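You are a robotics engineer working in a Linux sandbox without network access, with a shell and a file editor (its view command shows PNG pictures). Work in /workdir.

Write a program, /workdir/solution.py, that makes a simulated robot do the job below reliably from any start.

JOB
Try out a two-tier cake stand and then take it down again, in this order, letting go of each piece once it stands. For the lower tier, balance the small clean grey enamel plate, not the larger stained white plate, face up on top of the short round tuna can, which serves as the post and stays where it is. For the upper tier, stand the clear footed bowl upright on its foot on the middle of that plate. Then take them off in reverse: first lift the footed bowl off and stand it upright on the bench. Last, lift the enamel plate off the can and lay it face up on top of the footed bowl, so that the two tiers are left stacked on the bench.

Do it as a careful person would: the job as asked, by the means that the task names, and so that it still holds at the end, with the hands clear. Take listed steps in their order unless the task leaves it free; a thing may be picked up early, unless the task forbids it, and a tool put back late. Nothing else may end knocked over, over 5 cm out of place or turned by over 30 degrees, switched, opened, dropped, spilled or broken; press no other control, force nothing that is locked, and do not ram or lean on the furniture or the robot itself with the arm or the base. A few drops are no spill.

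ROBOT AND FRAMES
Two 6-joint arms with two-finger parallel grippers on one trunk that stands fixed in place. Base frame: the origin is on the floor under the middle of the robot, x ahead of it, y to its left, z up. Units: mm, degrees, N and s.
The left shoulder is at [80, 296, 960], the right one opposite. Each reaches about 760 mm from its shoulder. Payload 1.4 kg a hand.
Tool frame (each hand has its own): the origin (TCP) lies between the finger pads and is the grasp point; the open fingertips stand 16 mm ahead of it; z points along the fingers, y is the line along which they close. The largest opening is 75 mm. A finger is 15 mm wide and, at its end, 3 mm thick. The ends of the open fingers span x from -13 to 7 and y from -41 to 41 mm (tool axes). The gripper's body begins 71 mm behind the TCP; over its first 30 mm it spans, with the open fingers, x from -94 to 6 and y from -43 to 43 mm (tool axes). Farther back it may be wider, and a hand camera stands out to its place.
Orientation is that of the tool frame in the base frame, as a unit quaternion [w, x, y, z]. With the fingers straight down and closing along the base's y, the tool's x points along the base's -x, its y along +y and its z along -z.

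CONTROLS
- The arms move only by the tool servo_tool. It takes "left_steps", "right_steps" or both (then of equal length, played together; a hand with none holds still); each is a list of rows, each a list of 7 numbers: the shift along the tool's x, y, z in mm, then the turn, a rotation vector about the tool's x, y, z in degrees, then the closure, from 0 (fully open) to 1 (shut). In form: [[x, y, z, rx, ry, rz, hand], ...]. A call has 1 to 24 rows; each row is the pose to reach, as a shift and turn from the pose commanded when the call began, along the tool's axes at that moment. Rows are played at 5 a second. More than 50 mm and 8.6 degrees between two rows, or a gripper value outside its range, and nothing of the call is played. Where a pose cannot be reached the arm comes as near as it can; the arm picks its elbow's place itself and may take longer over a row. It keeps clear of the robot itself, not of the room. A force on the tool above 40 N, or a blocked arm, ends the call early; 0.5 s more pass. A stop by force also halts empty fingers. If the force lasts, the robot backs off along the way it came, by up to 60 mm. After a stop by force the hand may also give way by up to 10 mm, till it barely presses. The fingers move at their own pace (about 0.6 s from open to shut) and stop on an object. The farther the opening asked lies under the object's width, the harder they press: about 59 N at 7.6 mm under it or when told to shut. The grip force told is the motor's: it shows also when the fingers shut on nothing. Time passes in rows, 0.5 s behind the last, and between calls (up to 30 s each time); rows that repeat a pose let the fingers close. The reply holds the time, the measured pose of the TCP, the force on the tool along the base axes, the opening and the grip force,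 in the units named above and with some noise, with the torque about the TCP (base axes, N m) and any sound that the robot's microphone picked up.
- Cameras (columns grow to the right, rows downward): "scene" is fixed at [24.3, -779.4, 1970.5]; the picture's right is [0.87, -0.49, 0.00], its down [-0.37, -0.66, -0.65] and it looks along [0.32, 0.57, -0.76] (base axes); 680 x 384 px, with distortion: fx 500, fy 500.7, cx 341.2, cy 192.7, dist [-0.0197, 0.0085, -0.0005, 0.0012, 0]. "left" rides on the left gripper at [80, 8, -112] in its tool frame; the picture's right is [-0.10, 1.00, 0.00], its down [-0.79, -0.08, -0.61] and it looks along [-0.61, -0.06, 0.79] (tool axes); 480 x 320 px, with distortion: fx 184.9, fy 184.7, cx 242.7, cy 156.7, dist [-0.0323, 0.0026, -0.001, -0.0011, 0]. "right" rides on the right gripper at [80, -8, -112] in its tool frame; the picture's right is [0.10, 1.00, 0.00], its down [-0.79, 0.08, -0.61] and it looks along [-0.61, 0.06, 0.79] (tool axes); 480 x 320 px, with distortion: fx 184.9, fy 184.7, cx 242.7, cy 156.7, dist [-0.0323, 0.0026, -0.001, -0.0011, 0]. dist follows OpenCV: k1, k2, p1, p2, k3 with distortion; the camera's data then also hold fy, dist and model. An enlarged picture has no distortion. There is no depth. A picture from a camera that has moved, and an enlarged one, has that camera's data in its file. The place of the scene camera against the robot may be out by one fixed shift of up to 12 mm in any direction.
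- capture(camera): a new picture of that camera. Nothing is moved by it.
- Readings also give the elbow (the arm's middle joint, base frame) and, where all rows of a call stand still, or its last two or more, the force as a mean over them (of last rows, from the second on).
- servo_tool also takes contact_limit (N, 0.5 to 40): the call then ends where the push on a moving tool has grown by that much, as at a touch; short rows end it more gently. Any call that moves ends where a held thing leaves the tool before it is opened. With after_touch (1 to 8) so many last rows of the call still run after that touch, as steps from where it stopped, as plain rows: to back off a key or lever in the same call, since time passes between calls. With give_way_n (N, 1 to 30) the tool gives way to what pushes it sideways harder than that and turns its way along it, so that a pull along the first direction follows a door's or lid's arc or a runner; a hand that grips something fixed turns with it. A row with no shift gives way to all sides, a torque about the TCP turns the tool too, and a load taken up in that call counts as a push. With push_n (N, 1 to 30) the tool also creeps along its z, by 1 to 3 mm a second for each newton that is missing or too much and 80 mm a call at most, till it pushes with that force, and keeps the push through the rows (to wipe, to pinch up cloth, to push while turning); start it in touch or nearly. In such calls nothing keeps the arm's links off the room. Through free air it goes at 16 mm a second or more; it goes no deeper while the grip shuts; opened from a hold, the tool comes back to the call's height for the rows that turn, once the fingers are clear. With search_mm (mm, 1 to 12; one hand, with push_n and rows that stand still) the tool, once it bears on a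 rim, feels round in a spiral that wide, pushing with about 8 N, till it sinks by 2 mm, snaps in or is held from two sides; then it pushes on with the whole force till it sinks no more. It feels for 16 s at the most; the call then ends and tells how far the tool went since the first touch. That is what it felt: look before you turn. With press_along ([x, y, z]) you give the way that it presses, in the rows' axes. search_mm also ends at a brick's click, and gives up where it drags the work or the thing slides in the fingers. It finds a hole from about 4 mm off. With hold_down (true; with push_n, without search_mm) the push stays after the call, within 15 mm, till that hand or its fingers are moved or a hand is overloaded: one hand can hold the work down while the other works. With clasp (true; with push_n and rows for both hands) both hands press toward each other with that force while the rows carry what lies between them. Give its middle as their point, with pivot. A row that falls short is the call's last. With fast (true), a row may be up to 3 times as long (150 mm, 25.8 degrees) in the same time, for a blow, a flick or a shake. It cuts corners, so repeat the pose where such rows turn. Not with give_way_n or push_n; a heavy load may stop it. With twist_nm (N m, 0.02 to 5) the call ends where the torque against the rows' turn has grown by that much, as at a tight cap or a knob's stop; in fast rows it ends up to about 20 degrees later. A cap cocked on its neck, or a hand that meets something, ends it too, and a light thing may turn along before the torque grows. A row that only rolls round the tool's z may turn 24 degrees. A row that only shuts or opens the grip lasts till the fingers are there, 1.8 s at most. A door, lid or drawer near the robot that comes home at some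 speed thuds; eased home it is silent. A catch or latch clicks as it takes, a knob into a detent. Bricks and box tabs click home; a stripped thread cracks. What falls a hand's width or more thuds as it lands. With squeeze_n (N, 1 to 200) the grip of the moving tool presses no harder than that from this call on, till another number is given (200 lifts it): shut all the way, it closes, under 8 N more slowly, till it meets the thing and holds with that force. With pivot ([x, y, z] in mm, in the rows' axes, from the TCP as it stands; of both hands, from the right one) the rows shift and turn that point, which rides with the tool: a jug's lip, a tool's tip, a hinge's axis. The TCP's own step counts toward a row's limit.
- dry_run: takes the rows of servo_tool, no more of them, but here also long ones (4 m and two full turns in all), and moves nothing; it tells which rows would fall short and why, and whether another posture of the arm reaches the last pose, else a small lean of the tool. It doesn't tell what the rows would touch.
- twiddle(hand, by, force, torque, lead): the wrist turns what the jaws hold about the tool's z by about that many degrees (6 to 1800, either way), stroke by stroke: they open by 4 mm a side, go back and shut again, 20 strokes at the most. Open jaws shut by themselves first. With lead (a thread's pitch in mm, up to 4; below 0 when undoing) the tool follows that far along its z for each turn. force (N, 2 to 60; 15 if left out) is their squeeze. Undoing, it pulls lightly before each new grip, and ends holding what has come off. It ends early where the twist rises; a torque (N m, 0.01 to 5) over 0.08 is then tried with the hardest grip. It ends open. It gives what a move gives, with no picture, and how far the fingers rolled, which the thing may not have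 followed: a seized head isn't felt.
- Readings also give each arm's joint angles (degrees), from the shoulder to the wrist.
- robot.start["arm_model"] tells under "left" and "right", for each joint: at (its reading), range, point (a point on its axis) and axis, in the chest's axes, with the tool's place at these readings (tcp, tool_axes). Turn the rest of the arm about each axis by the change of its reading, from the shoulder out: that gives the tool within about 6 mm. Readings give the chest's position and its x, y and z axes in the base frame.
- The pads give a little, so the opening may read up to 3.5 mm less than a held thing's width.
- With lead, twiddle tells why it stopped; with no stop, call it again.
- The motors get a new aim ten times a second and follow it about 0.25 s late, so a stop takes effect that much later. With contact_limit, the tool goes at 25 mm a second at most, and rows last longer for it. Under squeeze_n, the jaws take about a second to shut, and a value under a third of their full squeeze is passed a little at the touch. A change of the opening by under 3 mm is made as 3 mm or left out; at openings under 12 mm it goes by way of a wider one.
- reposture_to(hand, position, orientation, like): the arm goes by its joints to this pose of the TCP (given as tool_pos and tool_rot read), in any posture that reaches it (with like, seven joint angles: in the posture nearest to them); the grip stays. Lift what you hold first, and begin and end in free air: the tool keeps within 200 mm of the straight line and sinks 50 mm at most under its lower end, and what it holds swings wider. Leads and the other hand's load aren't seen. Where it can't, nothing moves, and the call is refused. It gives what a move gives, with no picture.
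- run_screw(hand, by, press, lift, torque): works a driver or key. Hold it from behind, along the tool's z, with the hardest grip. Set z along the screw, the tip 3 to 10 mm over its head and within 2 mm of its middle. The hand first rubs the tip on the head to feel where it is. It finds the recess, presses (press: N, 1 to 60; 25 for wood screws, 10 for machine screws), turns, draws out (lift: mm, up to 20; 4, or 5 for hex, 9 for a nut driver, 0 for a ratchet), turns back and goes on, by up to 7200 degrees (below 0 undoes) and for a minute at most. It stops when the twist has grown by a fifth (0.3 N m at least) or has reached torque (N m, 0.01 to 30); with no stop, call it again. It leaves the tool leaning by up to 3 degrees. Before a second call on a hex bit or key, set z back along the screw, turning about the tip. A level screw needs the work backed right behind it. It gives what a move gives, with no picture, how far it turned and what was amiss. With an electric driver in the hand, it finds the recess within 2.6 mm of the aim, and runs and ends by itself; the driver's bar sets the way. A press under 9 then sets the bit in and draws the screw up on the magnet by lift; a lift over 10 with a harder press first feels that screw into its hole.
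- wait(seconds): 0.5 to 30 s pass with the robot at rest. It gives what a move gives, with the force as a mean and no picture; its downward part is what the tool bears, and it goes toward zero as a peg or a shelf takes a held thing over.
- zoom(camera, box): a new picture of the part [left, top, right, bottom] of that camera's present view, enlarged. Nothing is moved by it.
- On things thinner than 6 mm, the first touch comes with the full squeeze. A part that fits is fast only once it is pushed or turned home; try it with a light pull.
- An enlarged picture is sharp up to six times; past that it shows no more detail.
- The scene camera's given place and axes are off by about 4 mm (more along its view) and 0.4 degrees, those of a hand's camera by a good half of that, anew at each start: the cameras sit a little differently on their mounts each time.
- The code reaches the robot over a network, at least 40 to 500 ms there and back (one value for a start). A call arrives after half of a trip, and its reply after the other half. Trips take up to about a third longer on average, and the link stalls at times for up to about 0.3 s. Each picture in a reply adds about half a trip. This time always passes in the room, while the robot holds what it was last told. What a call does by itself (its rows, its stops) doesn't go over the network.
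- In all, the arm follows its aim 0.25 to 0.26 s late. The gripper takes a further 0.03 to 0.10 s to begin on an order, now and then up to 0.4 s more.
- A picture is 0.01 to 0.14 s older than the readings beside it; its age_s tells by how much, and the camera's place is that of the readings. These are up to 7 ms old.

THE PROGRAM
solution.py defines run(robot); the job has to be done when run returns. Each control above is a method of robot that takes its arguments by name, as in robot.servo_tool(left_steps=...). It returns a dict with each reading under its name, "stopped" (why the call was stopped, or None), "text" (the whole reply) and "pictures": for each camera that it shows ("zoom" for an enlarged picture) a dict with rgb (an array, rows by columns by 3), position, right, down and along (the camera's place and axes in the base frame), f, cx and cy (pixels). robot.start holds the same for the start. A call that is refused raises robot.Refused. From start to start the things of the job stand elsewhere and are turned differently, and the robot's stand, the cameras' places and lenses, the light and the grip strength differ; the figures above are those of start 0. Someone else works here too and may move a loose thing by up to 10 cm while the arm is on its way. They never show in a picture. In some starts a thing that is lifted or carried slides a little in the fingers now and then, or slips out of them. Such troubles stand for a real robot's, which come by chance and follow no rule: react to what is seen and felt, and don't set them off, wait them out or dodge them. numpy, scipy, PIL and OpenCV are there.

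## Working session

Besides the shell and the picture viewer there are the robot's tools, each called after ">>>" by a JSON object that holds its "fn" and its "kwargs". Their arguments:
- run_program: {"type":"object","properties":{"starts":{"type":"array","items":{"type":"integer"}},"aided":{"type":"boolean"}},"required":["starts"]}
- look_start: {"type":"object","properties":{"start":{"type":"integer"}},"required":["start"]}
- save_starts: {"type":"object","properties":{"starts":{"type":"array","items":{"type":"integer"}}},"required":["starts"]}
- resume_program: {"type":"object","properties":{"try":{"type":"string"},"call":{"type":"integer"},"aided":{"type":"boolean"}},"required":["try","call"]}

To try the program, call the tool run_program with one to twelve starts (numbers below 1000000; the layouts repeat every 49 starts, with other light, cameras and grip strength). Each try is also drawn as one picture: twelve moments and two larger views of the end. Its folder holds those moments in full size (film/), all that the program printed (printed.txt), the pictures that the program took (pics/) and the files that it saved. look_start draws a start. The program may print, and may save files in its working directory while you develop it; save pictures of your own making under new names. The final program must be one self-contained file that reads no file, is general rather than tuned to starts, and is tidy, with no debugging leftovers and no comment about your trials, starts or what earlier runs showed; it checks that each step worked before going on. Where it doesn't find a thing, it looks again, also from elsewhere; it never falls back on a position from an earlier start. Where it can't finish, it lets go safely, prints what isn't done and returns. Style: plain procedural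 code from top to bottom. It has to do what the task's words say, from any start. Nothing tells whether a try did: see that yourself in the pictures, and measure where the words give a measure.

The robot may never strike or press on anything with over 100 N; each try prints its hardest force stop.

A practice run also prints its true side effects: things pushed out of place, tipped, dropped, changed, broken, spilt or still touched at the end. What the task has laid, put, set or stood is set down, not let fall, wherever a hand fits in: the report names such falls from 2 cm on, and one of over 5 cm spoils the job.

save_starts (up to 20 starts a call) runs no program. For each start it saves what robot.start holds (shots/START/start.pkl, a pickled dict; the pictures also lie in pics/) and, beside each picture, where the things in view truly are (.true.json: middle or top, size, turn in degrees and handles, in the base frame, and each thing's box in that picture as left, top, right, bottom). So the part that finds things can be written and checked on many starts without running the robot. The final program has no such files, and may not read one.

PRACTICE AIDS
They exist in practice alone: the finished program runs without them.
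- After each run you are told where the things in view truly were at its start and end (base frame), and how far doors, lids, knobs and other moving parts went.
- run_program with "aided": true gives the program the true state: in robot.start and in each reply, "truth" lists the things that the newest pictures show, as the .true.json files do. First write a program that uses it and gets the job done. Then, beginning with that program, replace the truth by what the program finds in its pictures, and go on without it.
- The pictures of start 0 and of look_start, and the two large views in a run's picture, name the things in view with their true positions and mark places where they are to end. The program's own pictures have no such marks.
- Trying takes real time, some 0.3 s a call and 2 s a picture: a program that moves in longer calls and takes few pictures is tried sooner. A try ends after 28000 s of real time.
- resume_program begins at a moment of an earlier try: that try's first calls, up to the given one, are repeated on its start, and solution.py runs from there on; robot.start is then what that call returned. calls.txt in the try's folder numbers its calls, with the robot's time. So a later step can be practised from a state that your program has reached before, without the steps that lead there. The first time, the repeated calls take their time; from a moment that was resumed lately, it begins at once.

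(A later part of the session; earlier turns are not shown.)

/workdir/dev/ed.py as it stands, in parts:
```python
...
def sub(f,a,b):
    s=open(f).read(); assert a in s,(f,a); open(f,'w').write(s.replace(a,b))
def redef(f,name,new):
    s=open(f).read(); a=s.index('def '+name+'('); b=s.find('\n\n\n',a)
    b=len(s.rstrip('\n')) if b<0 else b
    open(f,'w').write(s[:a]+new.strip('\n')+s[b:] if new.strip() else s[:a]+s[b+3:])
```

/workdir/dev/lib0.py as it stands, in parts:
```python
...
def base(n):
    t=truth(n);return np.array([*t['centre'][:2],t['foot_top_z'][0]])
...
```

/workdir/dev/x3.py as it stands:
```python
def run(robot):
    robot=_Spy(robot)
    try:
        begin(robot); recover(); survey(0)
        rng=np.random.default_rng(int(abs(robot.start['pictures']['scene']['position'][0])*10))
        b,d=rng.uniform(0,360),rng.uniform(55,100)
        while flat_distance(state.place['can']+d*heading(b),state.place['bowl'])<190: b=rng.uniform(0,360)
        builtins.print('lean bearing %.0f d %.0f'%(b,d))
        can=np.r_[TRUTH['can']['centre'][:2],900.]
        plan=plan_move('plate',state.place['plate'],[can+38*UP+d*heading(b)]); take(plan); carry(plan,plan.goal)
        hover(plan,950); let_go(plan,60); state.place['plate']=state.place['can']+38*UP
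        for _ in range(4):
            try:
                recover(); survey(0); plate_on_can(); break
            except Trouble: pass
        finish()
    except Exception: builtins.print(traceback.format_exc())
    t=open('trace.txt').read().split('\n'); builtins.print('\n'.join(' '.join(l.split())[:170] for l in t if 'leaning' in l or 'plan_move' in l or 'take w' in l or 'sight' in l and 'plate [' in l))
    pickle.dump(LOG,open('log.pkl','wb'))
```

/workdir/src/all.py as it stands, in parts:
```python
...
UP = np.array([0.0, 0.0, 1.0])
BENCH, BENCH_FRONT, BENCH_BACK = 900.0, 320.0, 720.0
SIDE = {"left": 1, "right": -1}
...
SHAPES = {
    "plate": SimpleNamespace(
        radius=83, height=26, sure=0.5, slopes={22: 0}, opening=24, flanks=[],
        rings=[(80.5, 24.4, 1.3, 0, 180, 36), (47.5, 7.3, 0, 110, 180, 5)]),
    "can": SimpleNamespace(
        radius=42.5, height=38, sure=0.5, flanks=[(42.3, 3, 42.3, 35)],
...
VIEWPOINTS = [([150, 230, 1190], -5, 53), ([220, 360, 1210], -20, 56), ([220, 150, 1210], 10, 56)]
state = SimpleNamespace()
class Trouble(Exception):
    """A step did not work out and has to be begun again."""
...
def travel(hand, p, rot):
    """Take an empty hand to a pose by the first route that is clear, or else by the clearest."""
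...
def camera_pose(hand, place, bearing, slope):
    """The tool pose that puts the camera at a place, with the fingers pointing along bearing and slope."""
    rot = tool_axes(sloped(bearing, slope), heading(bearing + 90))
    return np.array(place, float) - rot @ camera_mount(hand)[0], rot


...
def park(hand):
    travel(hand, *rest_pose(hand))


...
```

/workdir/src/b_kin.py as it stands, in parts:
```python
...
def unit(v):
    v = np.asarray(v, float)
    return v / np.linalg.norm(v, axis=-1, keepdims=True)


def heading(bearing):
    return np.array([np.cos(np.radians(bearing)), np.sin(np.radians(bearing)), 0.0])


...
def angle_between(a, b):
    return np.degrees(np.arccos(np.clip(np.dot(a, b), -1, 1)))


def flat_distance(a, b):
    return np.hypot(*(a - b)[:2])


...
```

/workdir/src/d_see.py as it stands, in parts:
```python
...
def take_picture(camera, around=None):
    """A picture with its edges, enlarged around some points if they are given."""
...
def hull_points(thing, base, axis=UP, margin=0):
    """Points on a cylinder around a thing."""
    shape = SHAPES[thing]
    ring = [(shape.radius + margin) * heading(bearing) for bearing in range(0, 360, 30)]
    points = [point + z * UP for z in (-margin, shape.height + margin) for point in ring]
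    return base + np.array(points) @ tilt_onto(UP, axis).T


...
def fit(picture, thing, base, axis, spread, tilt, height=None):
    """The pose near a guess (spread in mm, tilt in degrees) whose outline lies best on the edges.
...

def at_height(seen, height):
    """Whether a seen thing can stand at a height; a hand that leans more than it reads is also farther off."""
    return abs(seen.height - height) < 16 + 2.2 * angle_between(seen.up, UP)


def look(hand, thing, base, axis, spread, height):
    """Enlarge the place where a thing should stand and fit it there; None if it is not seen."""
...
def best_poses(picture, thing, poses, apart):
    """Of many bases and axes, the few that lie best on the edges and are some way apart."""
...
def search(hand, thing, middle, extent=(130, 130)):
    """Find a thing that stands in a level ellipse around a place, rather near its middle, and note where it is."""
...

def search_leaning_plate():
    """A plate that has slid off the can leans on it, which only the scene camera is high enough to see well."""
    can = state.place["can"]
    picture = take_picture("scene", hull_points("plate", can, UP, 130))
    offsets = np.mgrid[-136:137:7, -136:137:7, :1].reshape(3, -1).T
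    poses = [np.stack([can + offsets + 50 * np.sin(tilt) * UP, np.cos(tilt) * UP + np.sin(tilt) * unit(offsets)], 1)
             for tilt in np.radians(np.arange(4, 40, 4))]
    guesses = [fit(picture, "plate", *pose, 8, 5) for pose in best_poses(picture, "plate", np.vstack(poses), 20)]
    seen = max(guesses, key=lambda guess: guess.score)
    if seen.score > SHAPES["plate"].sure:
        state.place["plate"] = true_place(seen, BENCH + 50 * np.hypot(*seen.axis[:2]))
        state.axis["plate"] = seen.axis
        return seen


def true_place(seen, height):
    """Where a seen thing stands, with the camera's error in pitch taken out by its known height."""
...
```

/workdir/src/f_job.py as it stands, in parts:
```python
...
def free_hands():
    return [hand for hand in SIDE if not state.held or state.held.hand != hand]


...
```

```bash
cd /workdir; cat > /tmp/e.py <<'E'
exec(open('dev/ed.py').read())
D,P,J,K='src/d_see.py','src/e_plan.py','src/f_job.py','src/b_kin.py'
redef(D,'at_height','''
def at_height(seen, height):
    """Whether a seen thing can stand at a height; a hand that leans more than it reads is also farther off."""
    lean = angle_between(seen.up, UP)
    return lean < 18 and abs(seen.height - height) < 16 + 2.2 * lean
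''')
redef(D,'search_leaning_plate','''
def search_leaning_plate():
    """A plate that has slid off the can leans on it, which only the scene camera is high enough to see well."""
    can = state.place["can"]
    picture = take_picture("scene", hull_points("plate", can, UP, 130))
    offsets = np.mgrid[-136:137:7, -136:137:7, :1].reshape(3, -1).T
    poses = [np.stack([can + offsets + 50 * np.sin(tilt) * UP, np.cos(tilt) * UP + np.sin(tilt) * unit(offsets)], 1)
             for tilt in np.radians(np.arange(4, 40, 4))]
    guesses = [fit(picture, "plate", *pose, 12, 5) for pose in best_poses(picture, "plate", np.vstack(poses), 20)]
    seen = max(guesses, key=lambda guess: guess.score)
    if seen.score < SHAPES["plate"].sure or flat_distance(seen.base, can) < 40:
        return None
    state.place["plate"] = np.r_[seen.base[:2], max(BENCH + 50 * np.hypot(*seen.axis[:2]), seen.base[2] - 10)]
    state.axis["plate"] = seen.axis
    return seen
''')
redef(J,'locate','''
def look_around(thing):
    """Look for a thing near its last place, else all over the bench, from one viewpoint after another."""
    regions = [(UP, np.array([495, 0, BENCH]), (190, 700))]
    side = -1 if thing == "bowl" else 1
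    if thing in state.place:
        regions.insert(0, (state.axis[thing], state.place[thing]))
        side = state.place[thing][1]
    hands = sorted(free_hands(), key=lambda hand: -side * SIDE[hand])
    for (axis, *region), (place, bearing, slope), hand in product(regions, VIEWPOINTS, hands):
        state.axis[thing] = axis
        with suppress(Trouble):
            travel(hand, *camera_pose(hand, np.multiply(place, [1, SIDE[hand], 1]), bearing * SIDE[hand], slope))
            seen = search(hand, thing, *region)
            if seen:
                return seen
    return None


def locate(thing):
    """Find a thing; a plate that is neither on the can nor clear of it cannot lie level."""
    seen = look_around(thing)
    if thing == "plate" and "can" in state.place:
        if not seen or 50 < flat_distance(state.place["plate"], state.place["can"]) < 125:
            for hand in free_hands():
                park(hand)
            seen = search_leaning_plate() or seen
    if not seen:
        raise Trouble(f"the {thing} is nowhere to be seen")
    return seen
''')
sub('dev/x3.py',"state.place['bowl'])<190:","state.place['bowl'])<190 or (state.place['can']+d*heading(b))[0]<state.row-50:")
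E
python /tmp/e.py && ./build.sh dev/x3.py
```

```text
1226 src/all.py
```

>>> {"fn": "run_program", "kwargs": {"starts": [14,28,0,7,20,33], "aided": true}}

```text
start 14: the program ran to its end; ended at 242 s after 125 calls; force stops 0; side effects: none; picture: runs/048_start14/film.png
truly, at the start (base frame, mm): enamel plate middle [483.0, 247.0, 913.0], turned -100.0 degrees; can of tuna middle [452.0, 37.0, 919.0], turned 33.0 degrees; footed trifle bowl middle [476.0, -272.0, 978.0], turned -5.0 degrees; tiled bench top [760.0, 20.0, 900.0], turned -90.0 degrees; towel drawer middle [586.0, 345.0, 746.0], slid to 0.0 (shut 0.0, open 380.0); cutlery drawer middle [586.0, -305.0, 746.0], slid to 0.1 (shut 0.0, open 380.0); mug middle [700.0, 320.0, 947.0], turned -120.0 degrees; mug middle [710.0, -280.0, 947.0], turned 110.0 degrees
truly, at the end (base frame, mm): enamel plate middle [454.0, 37.0, 951.0], turned -109.0 degrees; can of tuna middle [452.0, 37.0, 919.0], turned 33.0 degrees; footed trifle bowl middle [476.0, -272.0, 978.0], turned -5.0 degrees; tiled bench top [760.0, 20.0, 900.0], turned -90.0 degrees
truly, parts that move: towel drawer slides from 0 (shut) to 380 (open) mm: 0 at the start, 0 to 0 on the way, 0 at the end; cutlery drawer slides from 0 (shut) to 380 (open) mm: 0.1 at the start, 0.1 to 0.1 on the way, 0.1 at the end; toaster browning dial turns from 0 (shut) to 250 (open) degrees: 100 at the start, 100 to 100 on the way, 100 at the end
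lean bearing 78 d 62
[12] plan_move plate left side -1 slope 22 bearing -20.0 merit 1.50
[17] sight left plate [489.4 241.5 900. ] lean 3.1 h 898| 0.85 | plate c[483. 247. 913.] t0 z900.0
[24] take w 3.3
[73] search_leaning_plate 0.74 [458.3 116.2 921.9] axis [10.1 42.6 89.9] tilt 26 | plate 0.74 plate 0.73 plate 0.73 plate 0.73 plate 0.73 plate 0.74 | plate c[463. 116. 9
[73] plan_move plate left side 1 slope 22 bearing -10.0 merit 1.52
[80] sight left plate [472.2 110. 921.9] lean 27.5 h 903| 0.77 | plate c[463. 116. 933.] t28 z877.0
[87] take w 3.6

start 28: the program ran to its end; ended at 168 s after 92 calls; force stops 0; side effects: none; picture: runs/048_start28/film.png
truly, at the start (base frame, mm): enamel plate middle [513.0, 242.0, 913.0], turned -17.0 degrees; can of tuna middle [544.0, 35.0, 919.0], turned -49.0 degrees; footed trifle bowl middle [466.0, -215.0, 978.0], turned -43.0 degrees; tiled bench top [760.0, 70.0, 900.0], turned -90.0 degrees; towel drawer middle [586.0, 395.0, 746.0], slid to 0.0 (shut 0.0, open 380.0); cutlery drawer middle [586.0, -255.0, 746.0], slid to 0.1 (shut 0.0, open 380.0); mug middle [700.0, 370.0, 947.0], turned -120.0 degrees; cereal bowl middle [720.0, 150.0, 934.0], turned -90.0 degrees; mug middle [710.0, -230.0, 947.0], turned 110.0 degrees
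truly, at the end (base frame, mm): enamel plate middle [545.0, 35.0, 951.0], turned 11.0 degrees; can of tuna middle [543.0, 34.0, 919.0], turned -50.0 degrees; footed trifle bowl middle [466.0, -215.0, 978.0], turned -43.0 degrees; tiled bench top [760.0, 70.0, 900.0], turned -90.0 degrees
truly, parts that move: towel drawer slides from 0 (shut) to 380 (open) mm: 0 at the start, 0 to 0 on the way, 0 at the end; cutlery drawer slides from 0 (shut) to 380 (open) mm: 0.1 at the start, 0.1 to 0.1 on the way, 0.1 at the end; toaster browning dial turns from 0 (shut) to 250 (open) degrees: 100 at the start, 100 to 100 on the way, 100 at the end; kettle lid turns from 0 (shut) to 82 (open) degrees: -0 at the start, -0 to -0 on the way, -0 at the end; kitchen scale tare button slides from 0 (shut) to 2 (open) mm: -0 at the start, -0 to -0 on the way, -0 at the end
lean bearing 322 d 86
[12] plan_move plate left side -1 slope 22 bearing -65.0 merit 0.78
[17] sight left plate [506.1 259.5 900. ] lean 4.7 h 899| 0.80 | plate c[513. 242. 913.] t0 z900.0
[26] take w 3.7
[46] search_leaning_plate 0.81 [629.3 -33.1 910.1] axis [ 4.7 -19.6 97.9] tilt 12 | plate 0.80 plate 0.81 plate 0.39 plate 0.80 plate 0.80 plate 0.36 | plate c[633. -37. 
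[46] plan_move plate left side -1 slope 22 bearing -65.0 merit 0.59
[51] sight left plate [611.6 -25.7 910.1] lean 7.6 h 911| 0.78 | plate c[633. -37. 921.] t11 z887.0
[59] take w 3.7

start 0: the program ran to its end; ended at 167 s after 93 calls; force stops 0; side effects: none; picture: runs/048_start0/film.png
truly, at the start (base frame, mm): enamel plate middle [454.0, 226.0, 913.0], turned -85.0 degrees; can of tuna middle [429.0, -18.0, 919.0], turned -30.0 degrees; footed trifle bowl middle [465.0, -284.0, 978.0], turned -39.0 degrees; tiled bench top [760.0, 20.0, 900.0], turned -90.0 degrees; cutlery drawer middle [586.0, -305.0, 746.0], slid to 0.1 (shut 0.0, open 380.0); towel drawer middle [586.0, 345.0, 746.0], slid to 0.0 (shut 0.0, open 380.0); mug middle [700.0, 320.0, 947.0], turned -120.0 degrees; mug middle [710.0, -280.0, 947.0], turned 110.0 degrees; cereal bowl middle [720.0, 100.0, 934.0], turned -90.0 degrees
truly, at the end (base frame, mm): enamel plate middle [428.0, -19.0, 951.0], turned -79.0 degrees; can of tuna middle [428.0, -18.0, 919.0], turned -31.0 degrees; footed trifle bowl middle [465.0, -284.0, 978.0], turned -39.0 degrees; tiled bench top [760.0, 20.0, 900.0], turned -90.0 degrees
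truly, parts that move: cutlery drawer slides from 0 (shut) to 380 (open) mm: 0.1 at the start, 0.1 to 0.1 on the way, 0.1 at the end; towel drawer slides from 0 (shut) to 380 (open) mm: 0 at the start, 0 to 0 on the way, 0 at the end
lean bearing 333 d 95
[12] plan_move plate right side 1 slope 22 bearing 30.0 merit 0.79
[17] sight right plate [448.3 231.1 900. ] lean 2.0 h 904| 0.85 | plate c[454. 226. 913.] t0 z900.0
[25] take w 3.8
[43] search_leaning_plate 0.77 [519.8 -78.4 909.7] axis [ 16.4 -10.6 98.1] tilt 11 | plate 0.77 plate 0.76 plate 0.76 plate 0.77 plate 0.77 plate 0.45 | plate c[522. -73.
[43] plan_move plate right side 1 slope 22 bearing 5.0 merit 0.78
[47] sight right plate [521.8 -66.8 909.7] lean 10.9 h 908| 0.82 | plate c[522. -73. 921.] t11 z890.0
[55] take w 4.1

start 7: the program ran to its end; ended at 260 s after 156 calls; force stops 0; side effects: none; picture: runs/048_start7/film.png
truly, at the start (base frame, mm): enamel plate middle [456.0, 175.0, 913.0], turned 2.0 degrees; can of tuna middle [550.0, -53.0, 919.0], turned -59.0 degrees; footed trifle bowl middle [499.0, -318.0, 978.0], turned -126.0 degrees; tiled bench top [760.0, -30.0, 900.0], turned -90.0 degrees; towel drawer middle [586.0, 295.0, 746.0], slid to 0.0 (shut 0.0, open 380.0); mug middle [700.0, 270.0, 947.0], turned -120.0 degrees
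truly, at the end (base frame, mm): enamel plate middle [553.0, -52.0, 951.0], turned -2.0 degrees; can of tuna middle [550.0, -53.0, 919.0], turned -59.0 degrees; footed trifle bowl middle [499.0, -318.0, 978.0], turned -126.0 degrees; tiled bench top [760.0, -30.0, 900.0], turned -90.0 degrees
truly, parts that move: towel drawer slides from 0 (shut) to 380 (open) mm: 0 at the start, 0 to 0 on the way, 0 at the end; toaster browning dial turns from 0 (shut) to 250 (open) degrees: 100 at the start, 100 to 100 on the way, 100 at the end; cutlery drawer slides from 0 (shut) to 380 (open) mm: 0.1 at the start, 0.1 to 0.1 on the way, 0.1 at the end; kitchen scale tare button slides from 0 (shut) to 2 (open) mm: -0 at the start, -0 to -0 on the way, -0 at the end
lean bearing 202 d 64
[8] plan_move plate left side -1 slope 22 bearing -35.0 merit 1.51
[13] sight left plate [436.4 180.1 900. ] lean 6.4 h 900| 0.82 | plate c[456. 175. 913.] t0 z900.0
[19] take w 3.5
[105] search_leaning_plate 0.87 [490.5 -85.4 925.9] axis [-39.7 -33.3 85.5] tilt 31 | plate 0.87 plate 0.51 plate 0.52 plate 0.87 plate 0.53 plate 0.87 | plate c[488. -96
[105] plan_move plate left side -1 slope 22 bearing -40.0 merit 1.55
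[110] sight left plate [ 474.6 -102.5 925.9] lean 31.9 h 938| 0.77 | plate c[488. -96. 934.] t30 z865.0
[120] take w 3.5

start 20: the program ran to its end; ended at 378 s after 187 calls; force stops 0; side effects: none; picture: runs/048_start20/film.png
truly, at the start (base frame, mm): enamel plate middle [457.0, 87.0, 913.0], turned 99.0 degrees; can of tuna middle [537.0, -102.0, 919.0], turned 99.0 degrees; footed trifle bowl middle [403.0, -292.0, 978.0], turned 164.0 degrees; tiled bench top [710.0, -30.0, 900.0], turned -90.0 degrees; mug middle [650.0, 270.0, 947.0], turned -120.0 degrees; towel drawer middle [536.0, 295.0, 746.0], slid to 0.0 (shut 0.0, open 380.0); cutlery drawer middle [536.0, -355.0, 746.0], slid to 0.1 (shut 0.0, open 380.0); toaster browning dial middle [682.0, 500.0, 938.0], turned to 100.0 degrees (shut 0.0, open 250.0)
truly, at the end (base frame, mm): enamel plate middle [592.0, -159.0, 933.0], turned 95.0 degrees; can of tuna middle [537.0, -102.0, 919.0], turned 99.0 degrees; footed trifle bowl middle [403.0, -292.0, 978.0], turned 164.0 degrees; tiled bench top [710.0, -30.0, 900.0], turned -90.0 degrees
truly, parts that move: towel drawer slides from 0 (shut) to 380 (open) mm: 0 at the start, 0 to 0 on the way, 0 at the end; cutlery drawer slides from 0 (shut) to 380 (open) mm: 0.1 at the start, 0.1 to 0.1 on the way, 0.1 at the end; toaster browning dial turns from 0 (shut) to 250 (open) degrees: 100 at the start, 100 to 100 on the way, 100 at the end; kitchen scale tare button slides from 0 (shut) to 2 (open) mm: -0 at the start, -0 to -0 on the way, -0 at the end
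lean bearing 313 d 81
[92] TROUBLE in plate_on_can/take : the plate is not between the fingers
[122] TROUBLE in plate_on_can/take : the plate is not between the fingers
[153] TROUBLE in plate_on_can/take : the plate is not between the fingers
[183] TROUBLE in plate_on_can/take : the plate is not between the fingers
[8] plan_move plate left side -1 slope 22 bearing -40.0 merit 0.34
[13] sight left plate [451.5 88.9 900. ] lean 0.6 h 903| 0.75 | plate c[457. 87. 913.] t0 z900.0
[21] take w 3.6
[75] plan_move plate right side -1 slope 22 bearing 0.0 merit 1.31
[81] sight right plate [ 607.3 -566.8 900. ] lean 6.4 h 920| 0.82 | plate c[ 592. -159. 933.] t28 z867.0
[106] plan_move plate right side -1 slope 22 bearing 0.0 merit 1.28
[111] sight right plate [ 605.3 -568.8 900. ] lean 6.3 h 923| 0.83 | plate c[ 592. -159. 933.] t28 z867.0
[137] plan_move plate right side -1 slope 22 bearing 0.0 merit 1.26
[142] sight right plate [ 606.1 -566.5 900. ] lean 6.4 h 922| 0.82 | plate c[ 592. -159. 933.] t28 z867.0
[167] plan_move plate right side -1 slope 22 bearing 0.0 merit 1.28
[172] sight right plate [ 606.4 -568.8 900. ] lean 6.3 h 923| 0.84 | plate c[ 592. -159. 933.] t28 z867.0

start 33: the program ran to its end; ended at 190 s after 93 calls; force stops 0; side effects: none; picture: runs/048_start33/film.png
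truly, at the start (base frame, mm): enamel plate middle [458.0, 190.0, 913.0], turned 145.0 degrees; can of tuna middle [539.0, 4.0, 919.0], turned -111.0 degrees; footed trifle bowl middle [487.0, -339.0, 978.0], turned -7.0 degrees; tiled bench top [760.0, 20.0, 900.0], turned -90.0 degrees; towel drawer middle [586.0, 345.0, 746.0], slid to 0.0 (shut 0.0, open 380.0); cutlery drawer middle [586.0, -305.0, 746.0], slid to 0.1 (shut 0.0, open 380.0); mug middle [700.0, 320.0, 947.0], turned -120.0 degrees; mug middle [710.0, -280.0, 947.0], turned 110.0 degrees
truly, at the end (base frame, mm): enamel plate middle [540.0, 7.0, 951.0], turned 140.0 degrees; can of tuna middle [540.0, 4.0, 919.0], turned -111.0 degrees; footed trifle bowl middle [487.0, -339.0, 978.0], turned -7.0 degrees; tiled bench top [760.0, 20.0, 900.0], turned -90.0 degrees
truly, parts that move: towel drawer slides from 0 (shut) to 380 (open) mm: 0 at the start, 0 to 0 on the way, 0 at the end; cutlery drawer slides from 0 (shut) to 380 (open) mm: 0.1 at the start, 0.1 to 0.1 on the way, 0.1 at the end
lean bearing 237 d 81
[12] plan_move plate right side 1 slope 22 bearing 50.0 merit 1.53
[17] sight right plate [484.3 188.5 900. ] lean 5.2 h 882| 0.87 | plate c[458. 190. 913.] t0 z900.0
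[27] take w 4.1
[46] search_leaning_plate 0.84 [459.6 -73.9 908.1] axis [ -8.6 -13.8 98.7] tilt 9 | plate 0.84 plate 0.83 plate 0.83 plate 0.84 plate 0.84 plate 0.84 | plate c[465. -78. 
[46] plan_move plate left side 1 slope 22 bearing -40.0 merit 1.58
[51] sight left plate [461.1 -66.4 908.1] lean 11.1 h 916| 0.82 | plate c[465. -78. 921.] t10 z891.0
[59] take w 3.5
```

```bash
cd /workdir && ls && wc -l src/*.py && cat src/a_*.py src/b_*.py
```

```text
build.sh
dev
pics
runs
shots
solution.py
src
start0
view
    63 src/a_head.py
  1226 src/all.py
   122 src/b_kin.py
   157 src/c_move.py
   307 src/d_see.py
   146 src/e_plan.py
   431 src/f_job.py
    66 src/kin.py
  2518 total
"""Build a two-tier cake stand from a can, a plate and a footed bowl, then restack it the other way up.

Every thing is a body of revolution. Its pose (middle of its base, axis) is found by fitting its
outline to the edges in a hand camera's picture. A hand grasps by its own camera, and sets down
while the other hand's camera watches both the held thing and its support. Units: mm, degrees.
"""
from contextlib import suppress
from itertools import product
from types import SimpleNamespace

import cv2
import numpy as np
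from numpy.lib.stride_tricks import sliding_window_view
from scipy.spatial.transform import Rotation

UP = np.array([0.0, 0.0, 1.0])
BENCH, BENCH_FRONT, BENCH_BACK = 900.0, 320.0, 720.0
SIDE = {"left": 1, "right": -1}
OTHER = {"left": "right", "right": "left"}

WRIST = np.array([-44.0, 0.0, -166.3])
TOOL_AT_REST = np.array([[0.0, 0.0, 1.0], [0.0, 1.0, 0.0], [-1.0, 0.0, 0.0]])
UPPER_ARM, FOREARM, FOREARM_BEND, WRIST_LINK = 264.0, 252.2, np.radians(13.76), 74.0
JOINT_LOW = np.radians([-140, -86, -80, -87, -80, -116])
JOINT_HIGH = np.radians([140, 116, 83, 87, 80, 116])
# Balls that cover the hand: x, y, z in the tool frame, and radius.
HAND_BALLS = np.array([[-3, 0, 0, 18], [-15, 0, -28, 27], [-35, 0, -58, 40], [-44, 0, -98, 55],
                       [-44, 0, -135, 48], [-44, 0, -166, 48], [35, 0, -118, 16], [80, 0, -116, 24]], float)
BALL_RADII = np.r_[HAND_BALLS[:, 3], 45, 38, 38, 38, 45]

# rings: radius, height, roundness (below 0: the inner edge), arc seen (degrees from the viewer), points a side.
# flanks: straight parts of the wall, as radius and height at both ends.
# slopes: of the fingers in a grip, each with its cost; flat fingers on a curved wall tend to squeeze it out.
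SHAPES = {
    "plate": SimpleNamespace(
        radius=83, height=26, sure=0.5, slopes={22: 0}, opening=24, flanks=[],
        rings=[(80.5, 24.4, 1.3, 0, 180, 36), (47.5, 7.3, 0, 110, 180, 5)]),
    "can": SimpleNamespace(
        radius=42.5, height=38, sure=0.5, flanks=[(42.3, 3, 42.3, 35)],
        rings=[(41.7, 37.2, 0.9, 70, 180, 18), (41.9, 37.9, -0.9, 0, 70, 9), (41.7, 32.8, 0, 0, 75, 9),
               (42.3, 6.5, 0, 0, 75, 9), (41.6, 1, 1, 0, 75, 7), (38.9, 35.4, 0, 110, 180, 7)]),
    "bowl": SimpleNamespace(
        radius=89, height=157, sure=0.37, slopes={50: 0, 40: 0.15, 30: 0.35, 26: 0.6, 22: 0.9}, opening=45,
        flanks=[(77.9, 77.2, 87.2, 153.5)],
        rings=[(87.3, 157, 0, 0, 180, 20), (64.3, 79.3, 13, 0, 70, 16), (23.6, 61.6, 0, 0, 180, 12),
               (38.4, -2.1, 15.4, 70, 165, 14), (53, 3.3, 1, 0, 85, 16)]),
}
# Height of a thing's base over the base of its support.
SEAT = {("plate", "can"): 38.0, ("bowl", "plate"): 14.0, ("plate", "bowl"): 122.0}
EDGE_DIRECTIONS, PIXELS_PER_MM = 12, 1.7
NEARLY_SHUT, HOVER = 0.92, 40.0
DIP, PLATE_TOP, FLAT = 18.0, 25.0, 360 / 14
BEARINGS = np.arange(-110, 111, 5.0)
# Where the left camera looks over the bench from (the right one opposite): place, bearing and slope of the fingers.
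VIEWPOINTS = [([150, 230, 1190], -5, 53), ([220, 360, 1210], -20, 56), ([220, 150, 1210], 10, 56)]

state = SimpleNamespace()


class Trouble(Exception):
    """A step did not work out and has to be begun again."""


# ---------------------------------------------------------------- geometry and kinematics

def unit(v):
    v = np.asarray(v, float)
    return v / np.linalg.norm(v, axis=-1, keepdims=True)


def heading(bearing):
    return np.array([np.cos(np.radians(bearing)), np.sin(np.radians(bearing)), 0.0])


def bearing_of(v):
    return np.degrees(np.arctan2(v[1], v[0]))


def angle_between(a, b):
    return np.degrees(np.arccos(np.clip(np.dot(a, b), -1, 1)))


def flat_distance(a, b):
    return np.hypot(*(a - b)[:2])


def turn(vector):
    return Rotation.from_rotvec(vector).as_matrix()


def turn_between(start, end):
    return Rotation.from_matrix(end @ np.swapaxes(start, -1, -2)).as_rotvec()


def tilt_onto(a, b):
    """The smallest rotation that takes direction a to direction b."""
    axis = np.cross(a, b)
    return turn(axis * np.radians(angle_between(a, b)) / max(np.linalg.norm(axis), 1e-9))


def tool_axes(z, y):
    z = unit(z)
    y = unit(y - z * np.dot(y, z))
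    return np.column_stack([np.cross(y, z), y, z])


def sloped(bearing, slope):
    """The direction along a bearing that points down by slope degrees."""
    return heading(bearing) * np.cos(np.radians(slope)) - UP * np.sin(np.radians(slope))


def arm_root(hand):
    return np.array([60.0, 300.0 * SIDE[hand], 960.0])


def joints_for(hand, p, rot, least_bend=-np.inf):
    """Joint angles (radians, elbow up) for tool poses; out of reach shows as an elbow past its limit."""
    wrist = p + rot @ WRIST - arm_root(hand)
    swing = np.arctan2(wrist[..., 1], wrist[..., 0])
    m = turn(-swing[..., None] * UP) @ rot @ TOOL_AT_REST.T
    pitch, roll = np.arctan2(-m[..., 2, 0], m[..., 0, 0]), np.arctan2(-m[..., 1, 2], m[..., 1, 1])
    yaw = np.arcsin(np.clip(m[..., 1, 0], -1, 1))
    out = np.hypot(wrist[..., 0], wrist[..., 1]) - 20 - WRIST_LINK * np.cos(pitch)
    high = wrist[..., 2] + WRIST_LINK * np.sin(pitch)
    span = (out ** 2 + high ** 2 - UPPER_ARM ** 2 - FOREARM ** 2) / (2 * UPPER_ARM * FOREARM)
    bend = np.maximum(np.arccos(np.clip(span, -1, 1)) - np.maximum(span - 1, 0), least_bend)
    shoulder = np.arctan2(out, high) - np.arctan2(FOREARM * np.sin(bend), UPPER_ARM + FOREARM * np.cos(bend))
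    elbow = bend + FOREARM_BEND - np.pi / 2
    return np.stack([swing, shoulder, elbow, pitch - shoulder - elbow, yaw, roll], -1)


def nearest_joints(hand, p, rot):
    return np.clip(joints_for(hand, p, rot, np.radians(8)), JOINT_LOW, JOINT_HIGH)


def arm_at(hand, joints):
    """Tool position, tool axes and the middles of the balls that cover hand and forearm."""
    swing, shoulder, elbow, bend, yaw, roll = np.moveaxis(joints, -1, 0)
    out = np.stack([np.cos(swing), np.sin(swing), 0 * swing], -1)
    pitch = shoulder + elbow + bend
    points = [arm_root(hand) + 20 * out]
    for length, lean in ((UPPER_ARM, shoulder), (FOREARM, shoulder + elbow + np.pi / 2 - FOREARM_BEND),
                         (WRIST_LINK, pitch + np.pi / 2)):
        points.append(points[-1] + length * (np.sin(lean)[..., None] * out + np.cos(lean)[..., None] * UP))
    wrist = Rotation.from_euler("YZX", np.stack([pitch, yaw, roll], -1)).as_matrix()
    rot = turn(swing[..., None] * UP) @ wrist @ TOOL_AT_REST
    p = points[3] - rot @ WRIST
    in_hand = p[..., None, :] + HAND_BALLS[:, :3] @ np.swapaxes(rot, -1, -2)
    in_arm = points[2][..., None, :] + np.linspace(0, 1, 5)[:, None] * (points[1] - points[2])[..., None, :]
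    return p, rot, np.concatenate([in_hand, in_arm], -2)


def joint_room(joints):
    return np.degrees(np.minimum(joints - JOINT_LOW, JOINT_HIGH - joints).min(-1))


def standing(*but):
    """The things and their places, but for the named ones."""
    return [(thing, base) for thing, base in state.place.items() if thing not in but]


def clearance(balls, things, other_arm=(), floor=BENCH):
    """Least distance of the balls from the bench, the clutter at its back, some things and other balls."""
    x, z = balls[..., 0], balls[..., 2]
    gaps = [np.maximum(BENCH_FRONT - x, z - floor), np.maximum(BENCH_BACK - x, z - BENCH - 120)]
    for thing, base in things:
        aside = np.linalg.norm((balls - base)[..., :2], axis=-1) - SHAPES[thing].radius
        above = z - base[2] - SHAPES[thing].height
        gaps.append(np.where((aside > 0) & (above > 0), np.hypot(aside, above), np.maximum(aside, above)))
    for others in other_arm:
        gaps.append((np.linalg.norm(balls[..., None, :] - others, axis=-1) - BALL_RADII).min(-1) - 45)
    return (np.min(gaps, 0) - BALL_RADII).min(-1)


def ease(hand, poses, *obstacles):
    """For each pose: 1 if it is well inside the joints' range and clear of all else, below 0 if impossible."""
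    points, rots = map(np.array, zip(*poses))
    joints = joints_for(hand, points, rots)
    bend = joints[:, 2] - FOREARM_BEND + np.pi / 2
    spare_reach = np.where(bend > 0, (UPPER_ARM + FOREARM) * (1 - np.cos(bend / 2)), 250 * bend)
    gap = clearance(arm_at(hand, joints)[2], *obstacles)
    shares = [joint_room(joints) / 10, (spare_reach - 8) / 35, (gap - 5) / 45, (points[:, 2] - BENCH - 20) / 5]
    return np.minimum(np.min(shares, 0), 1)
```

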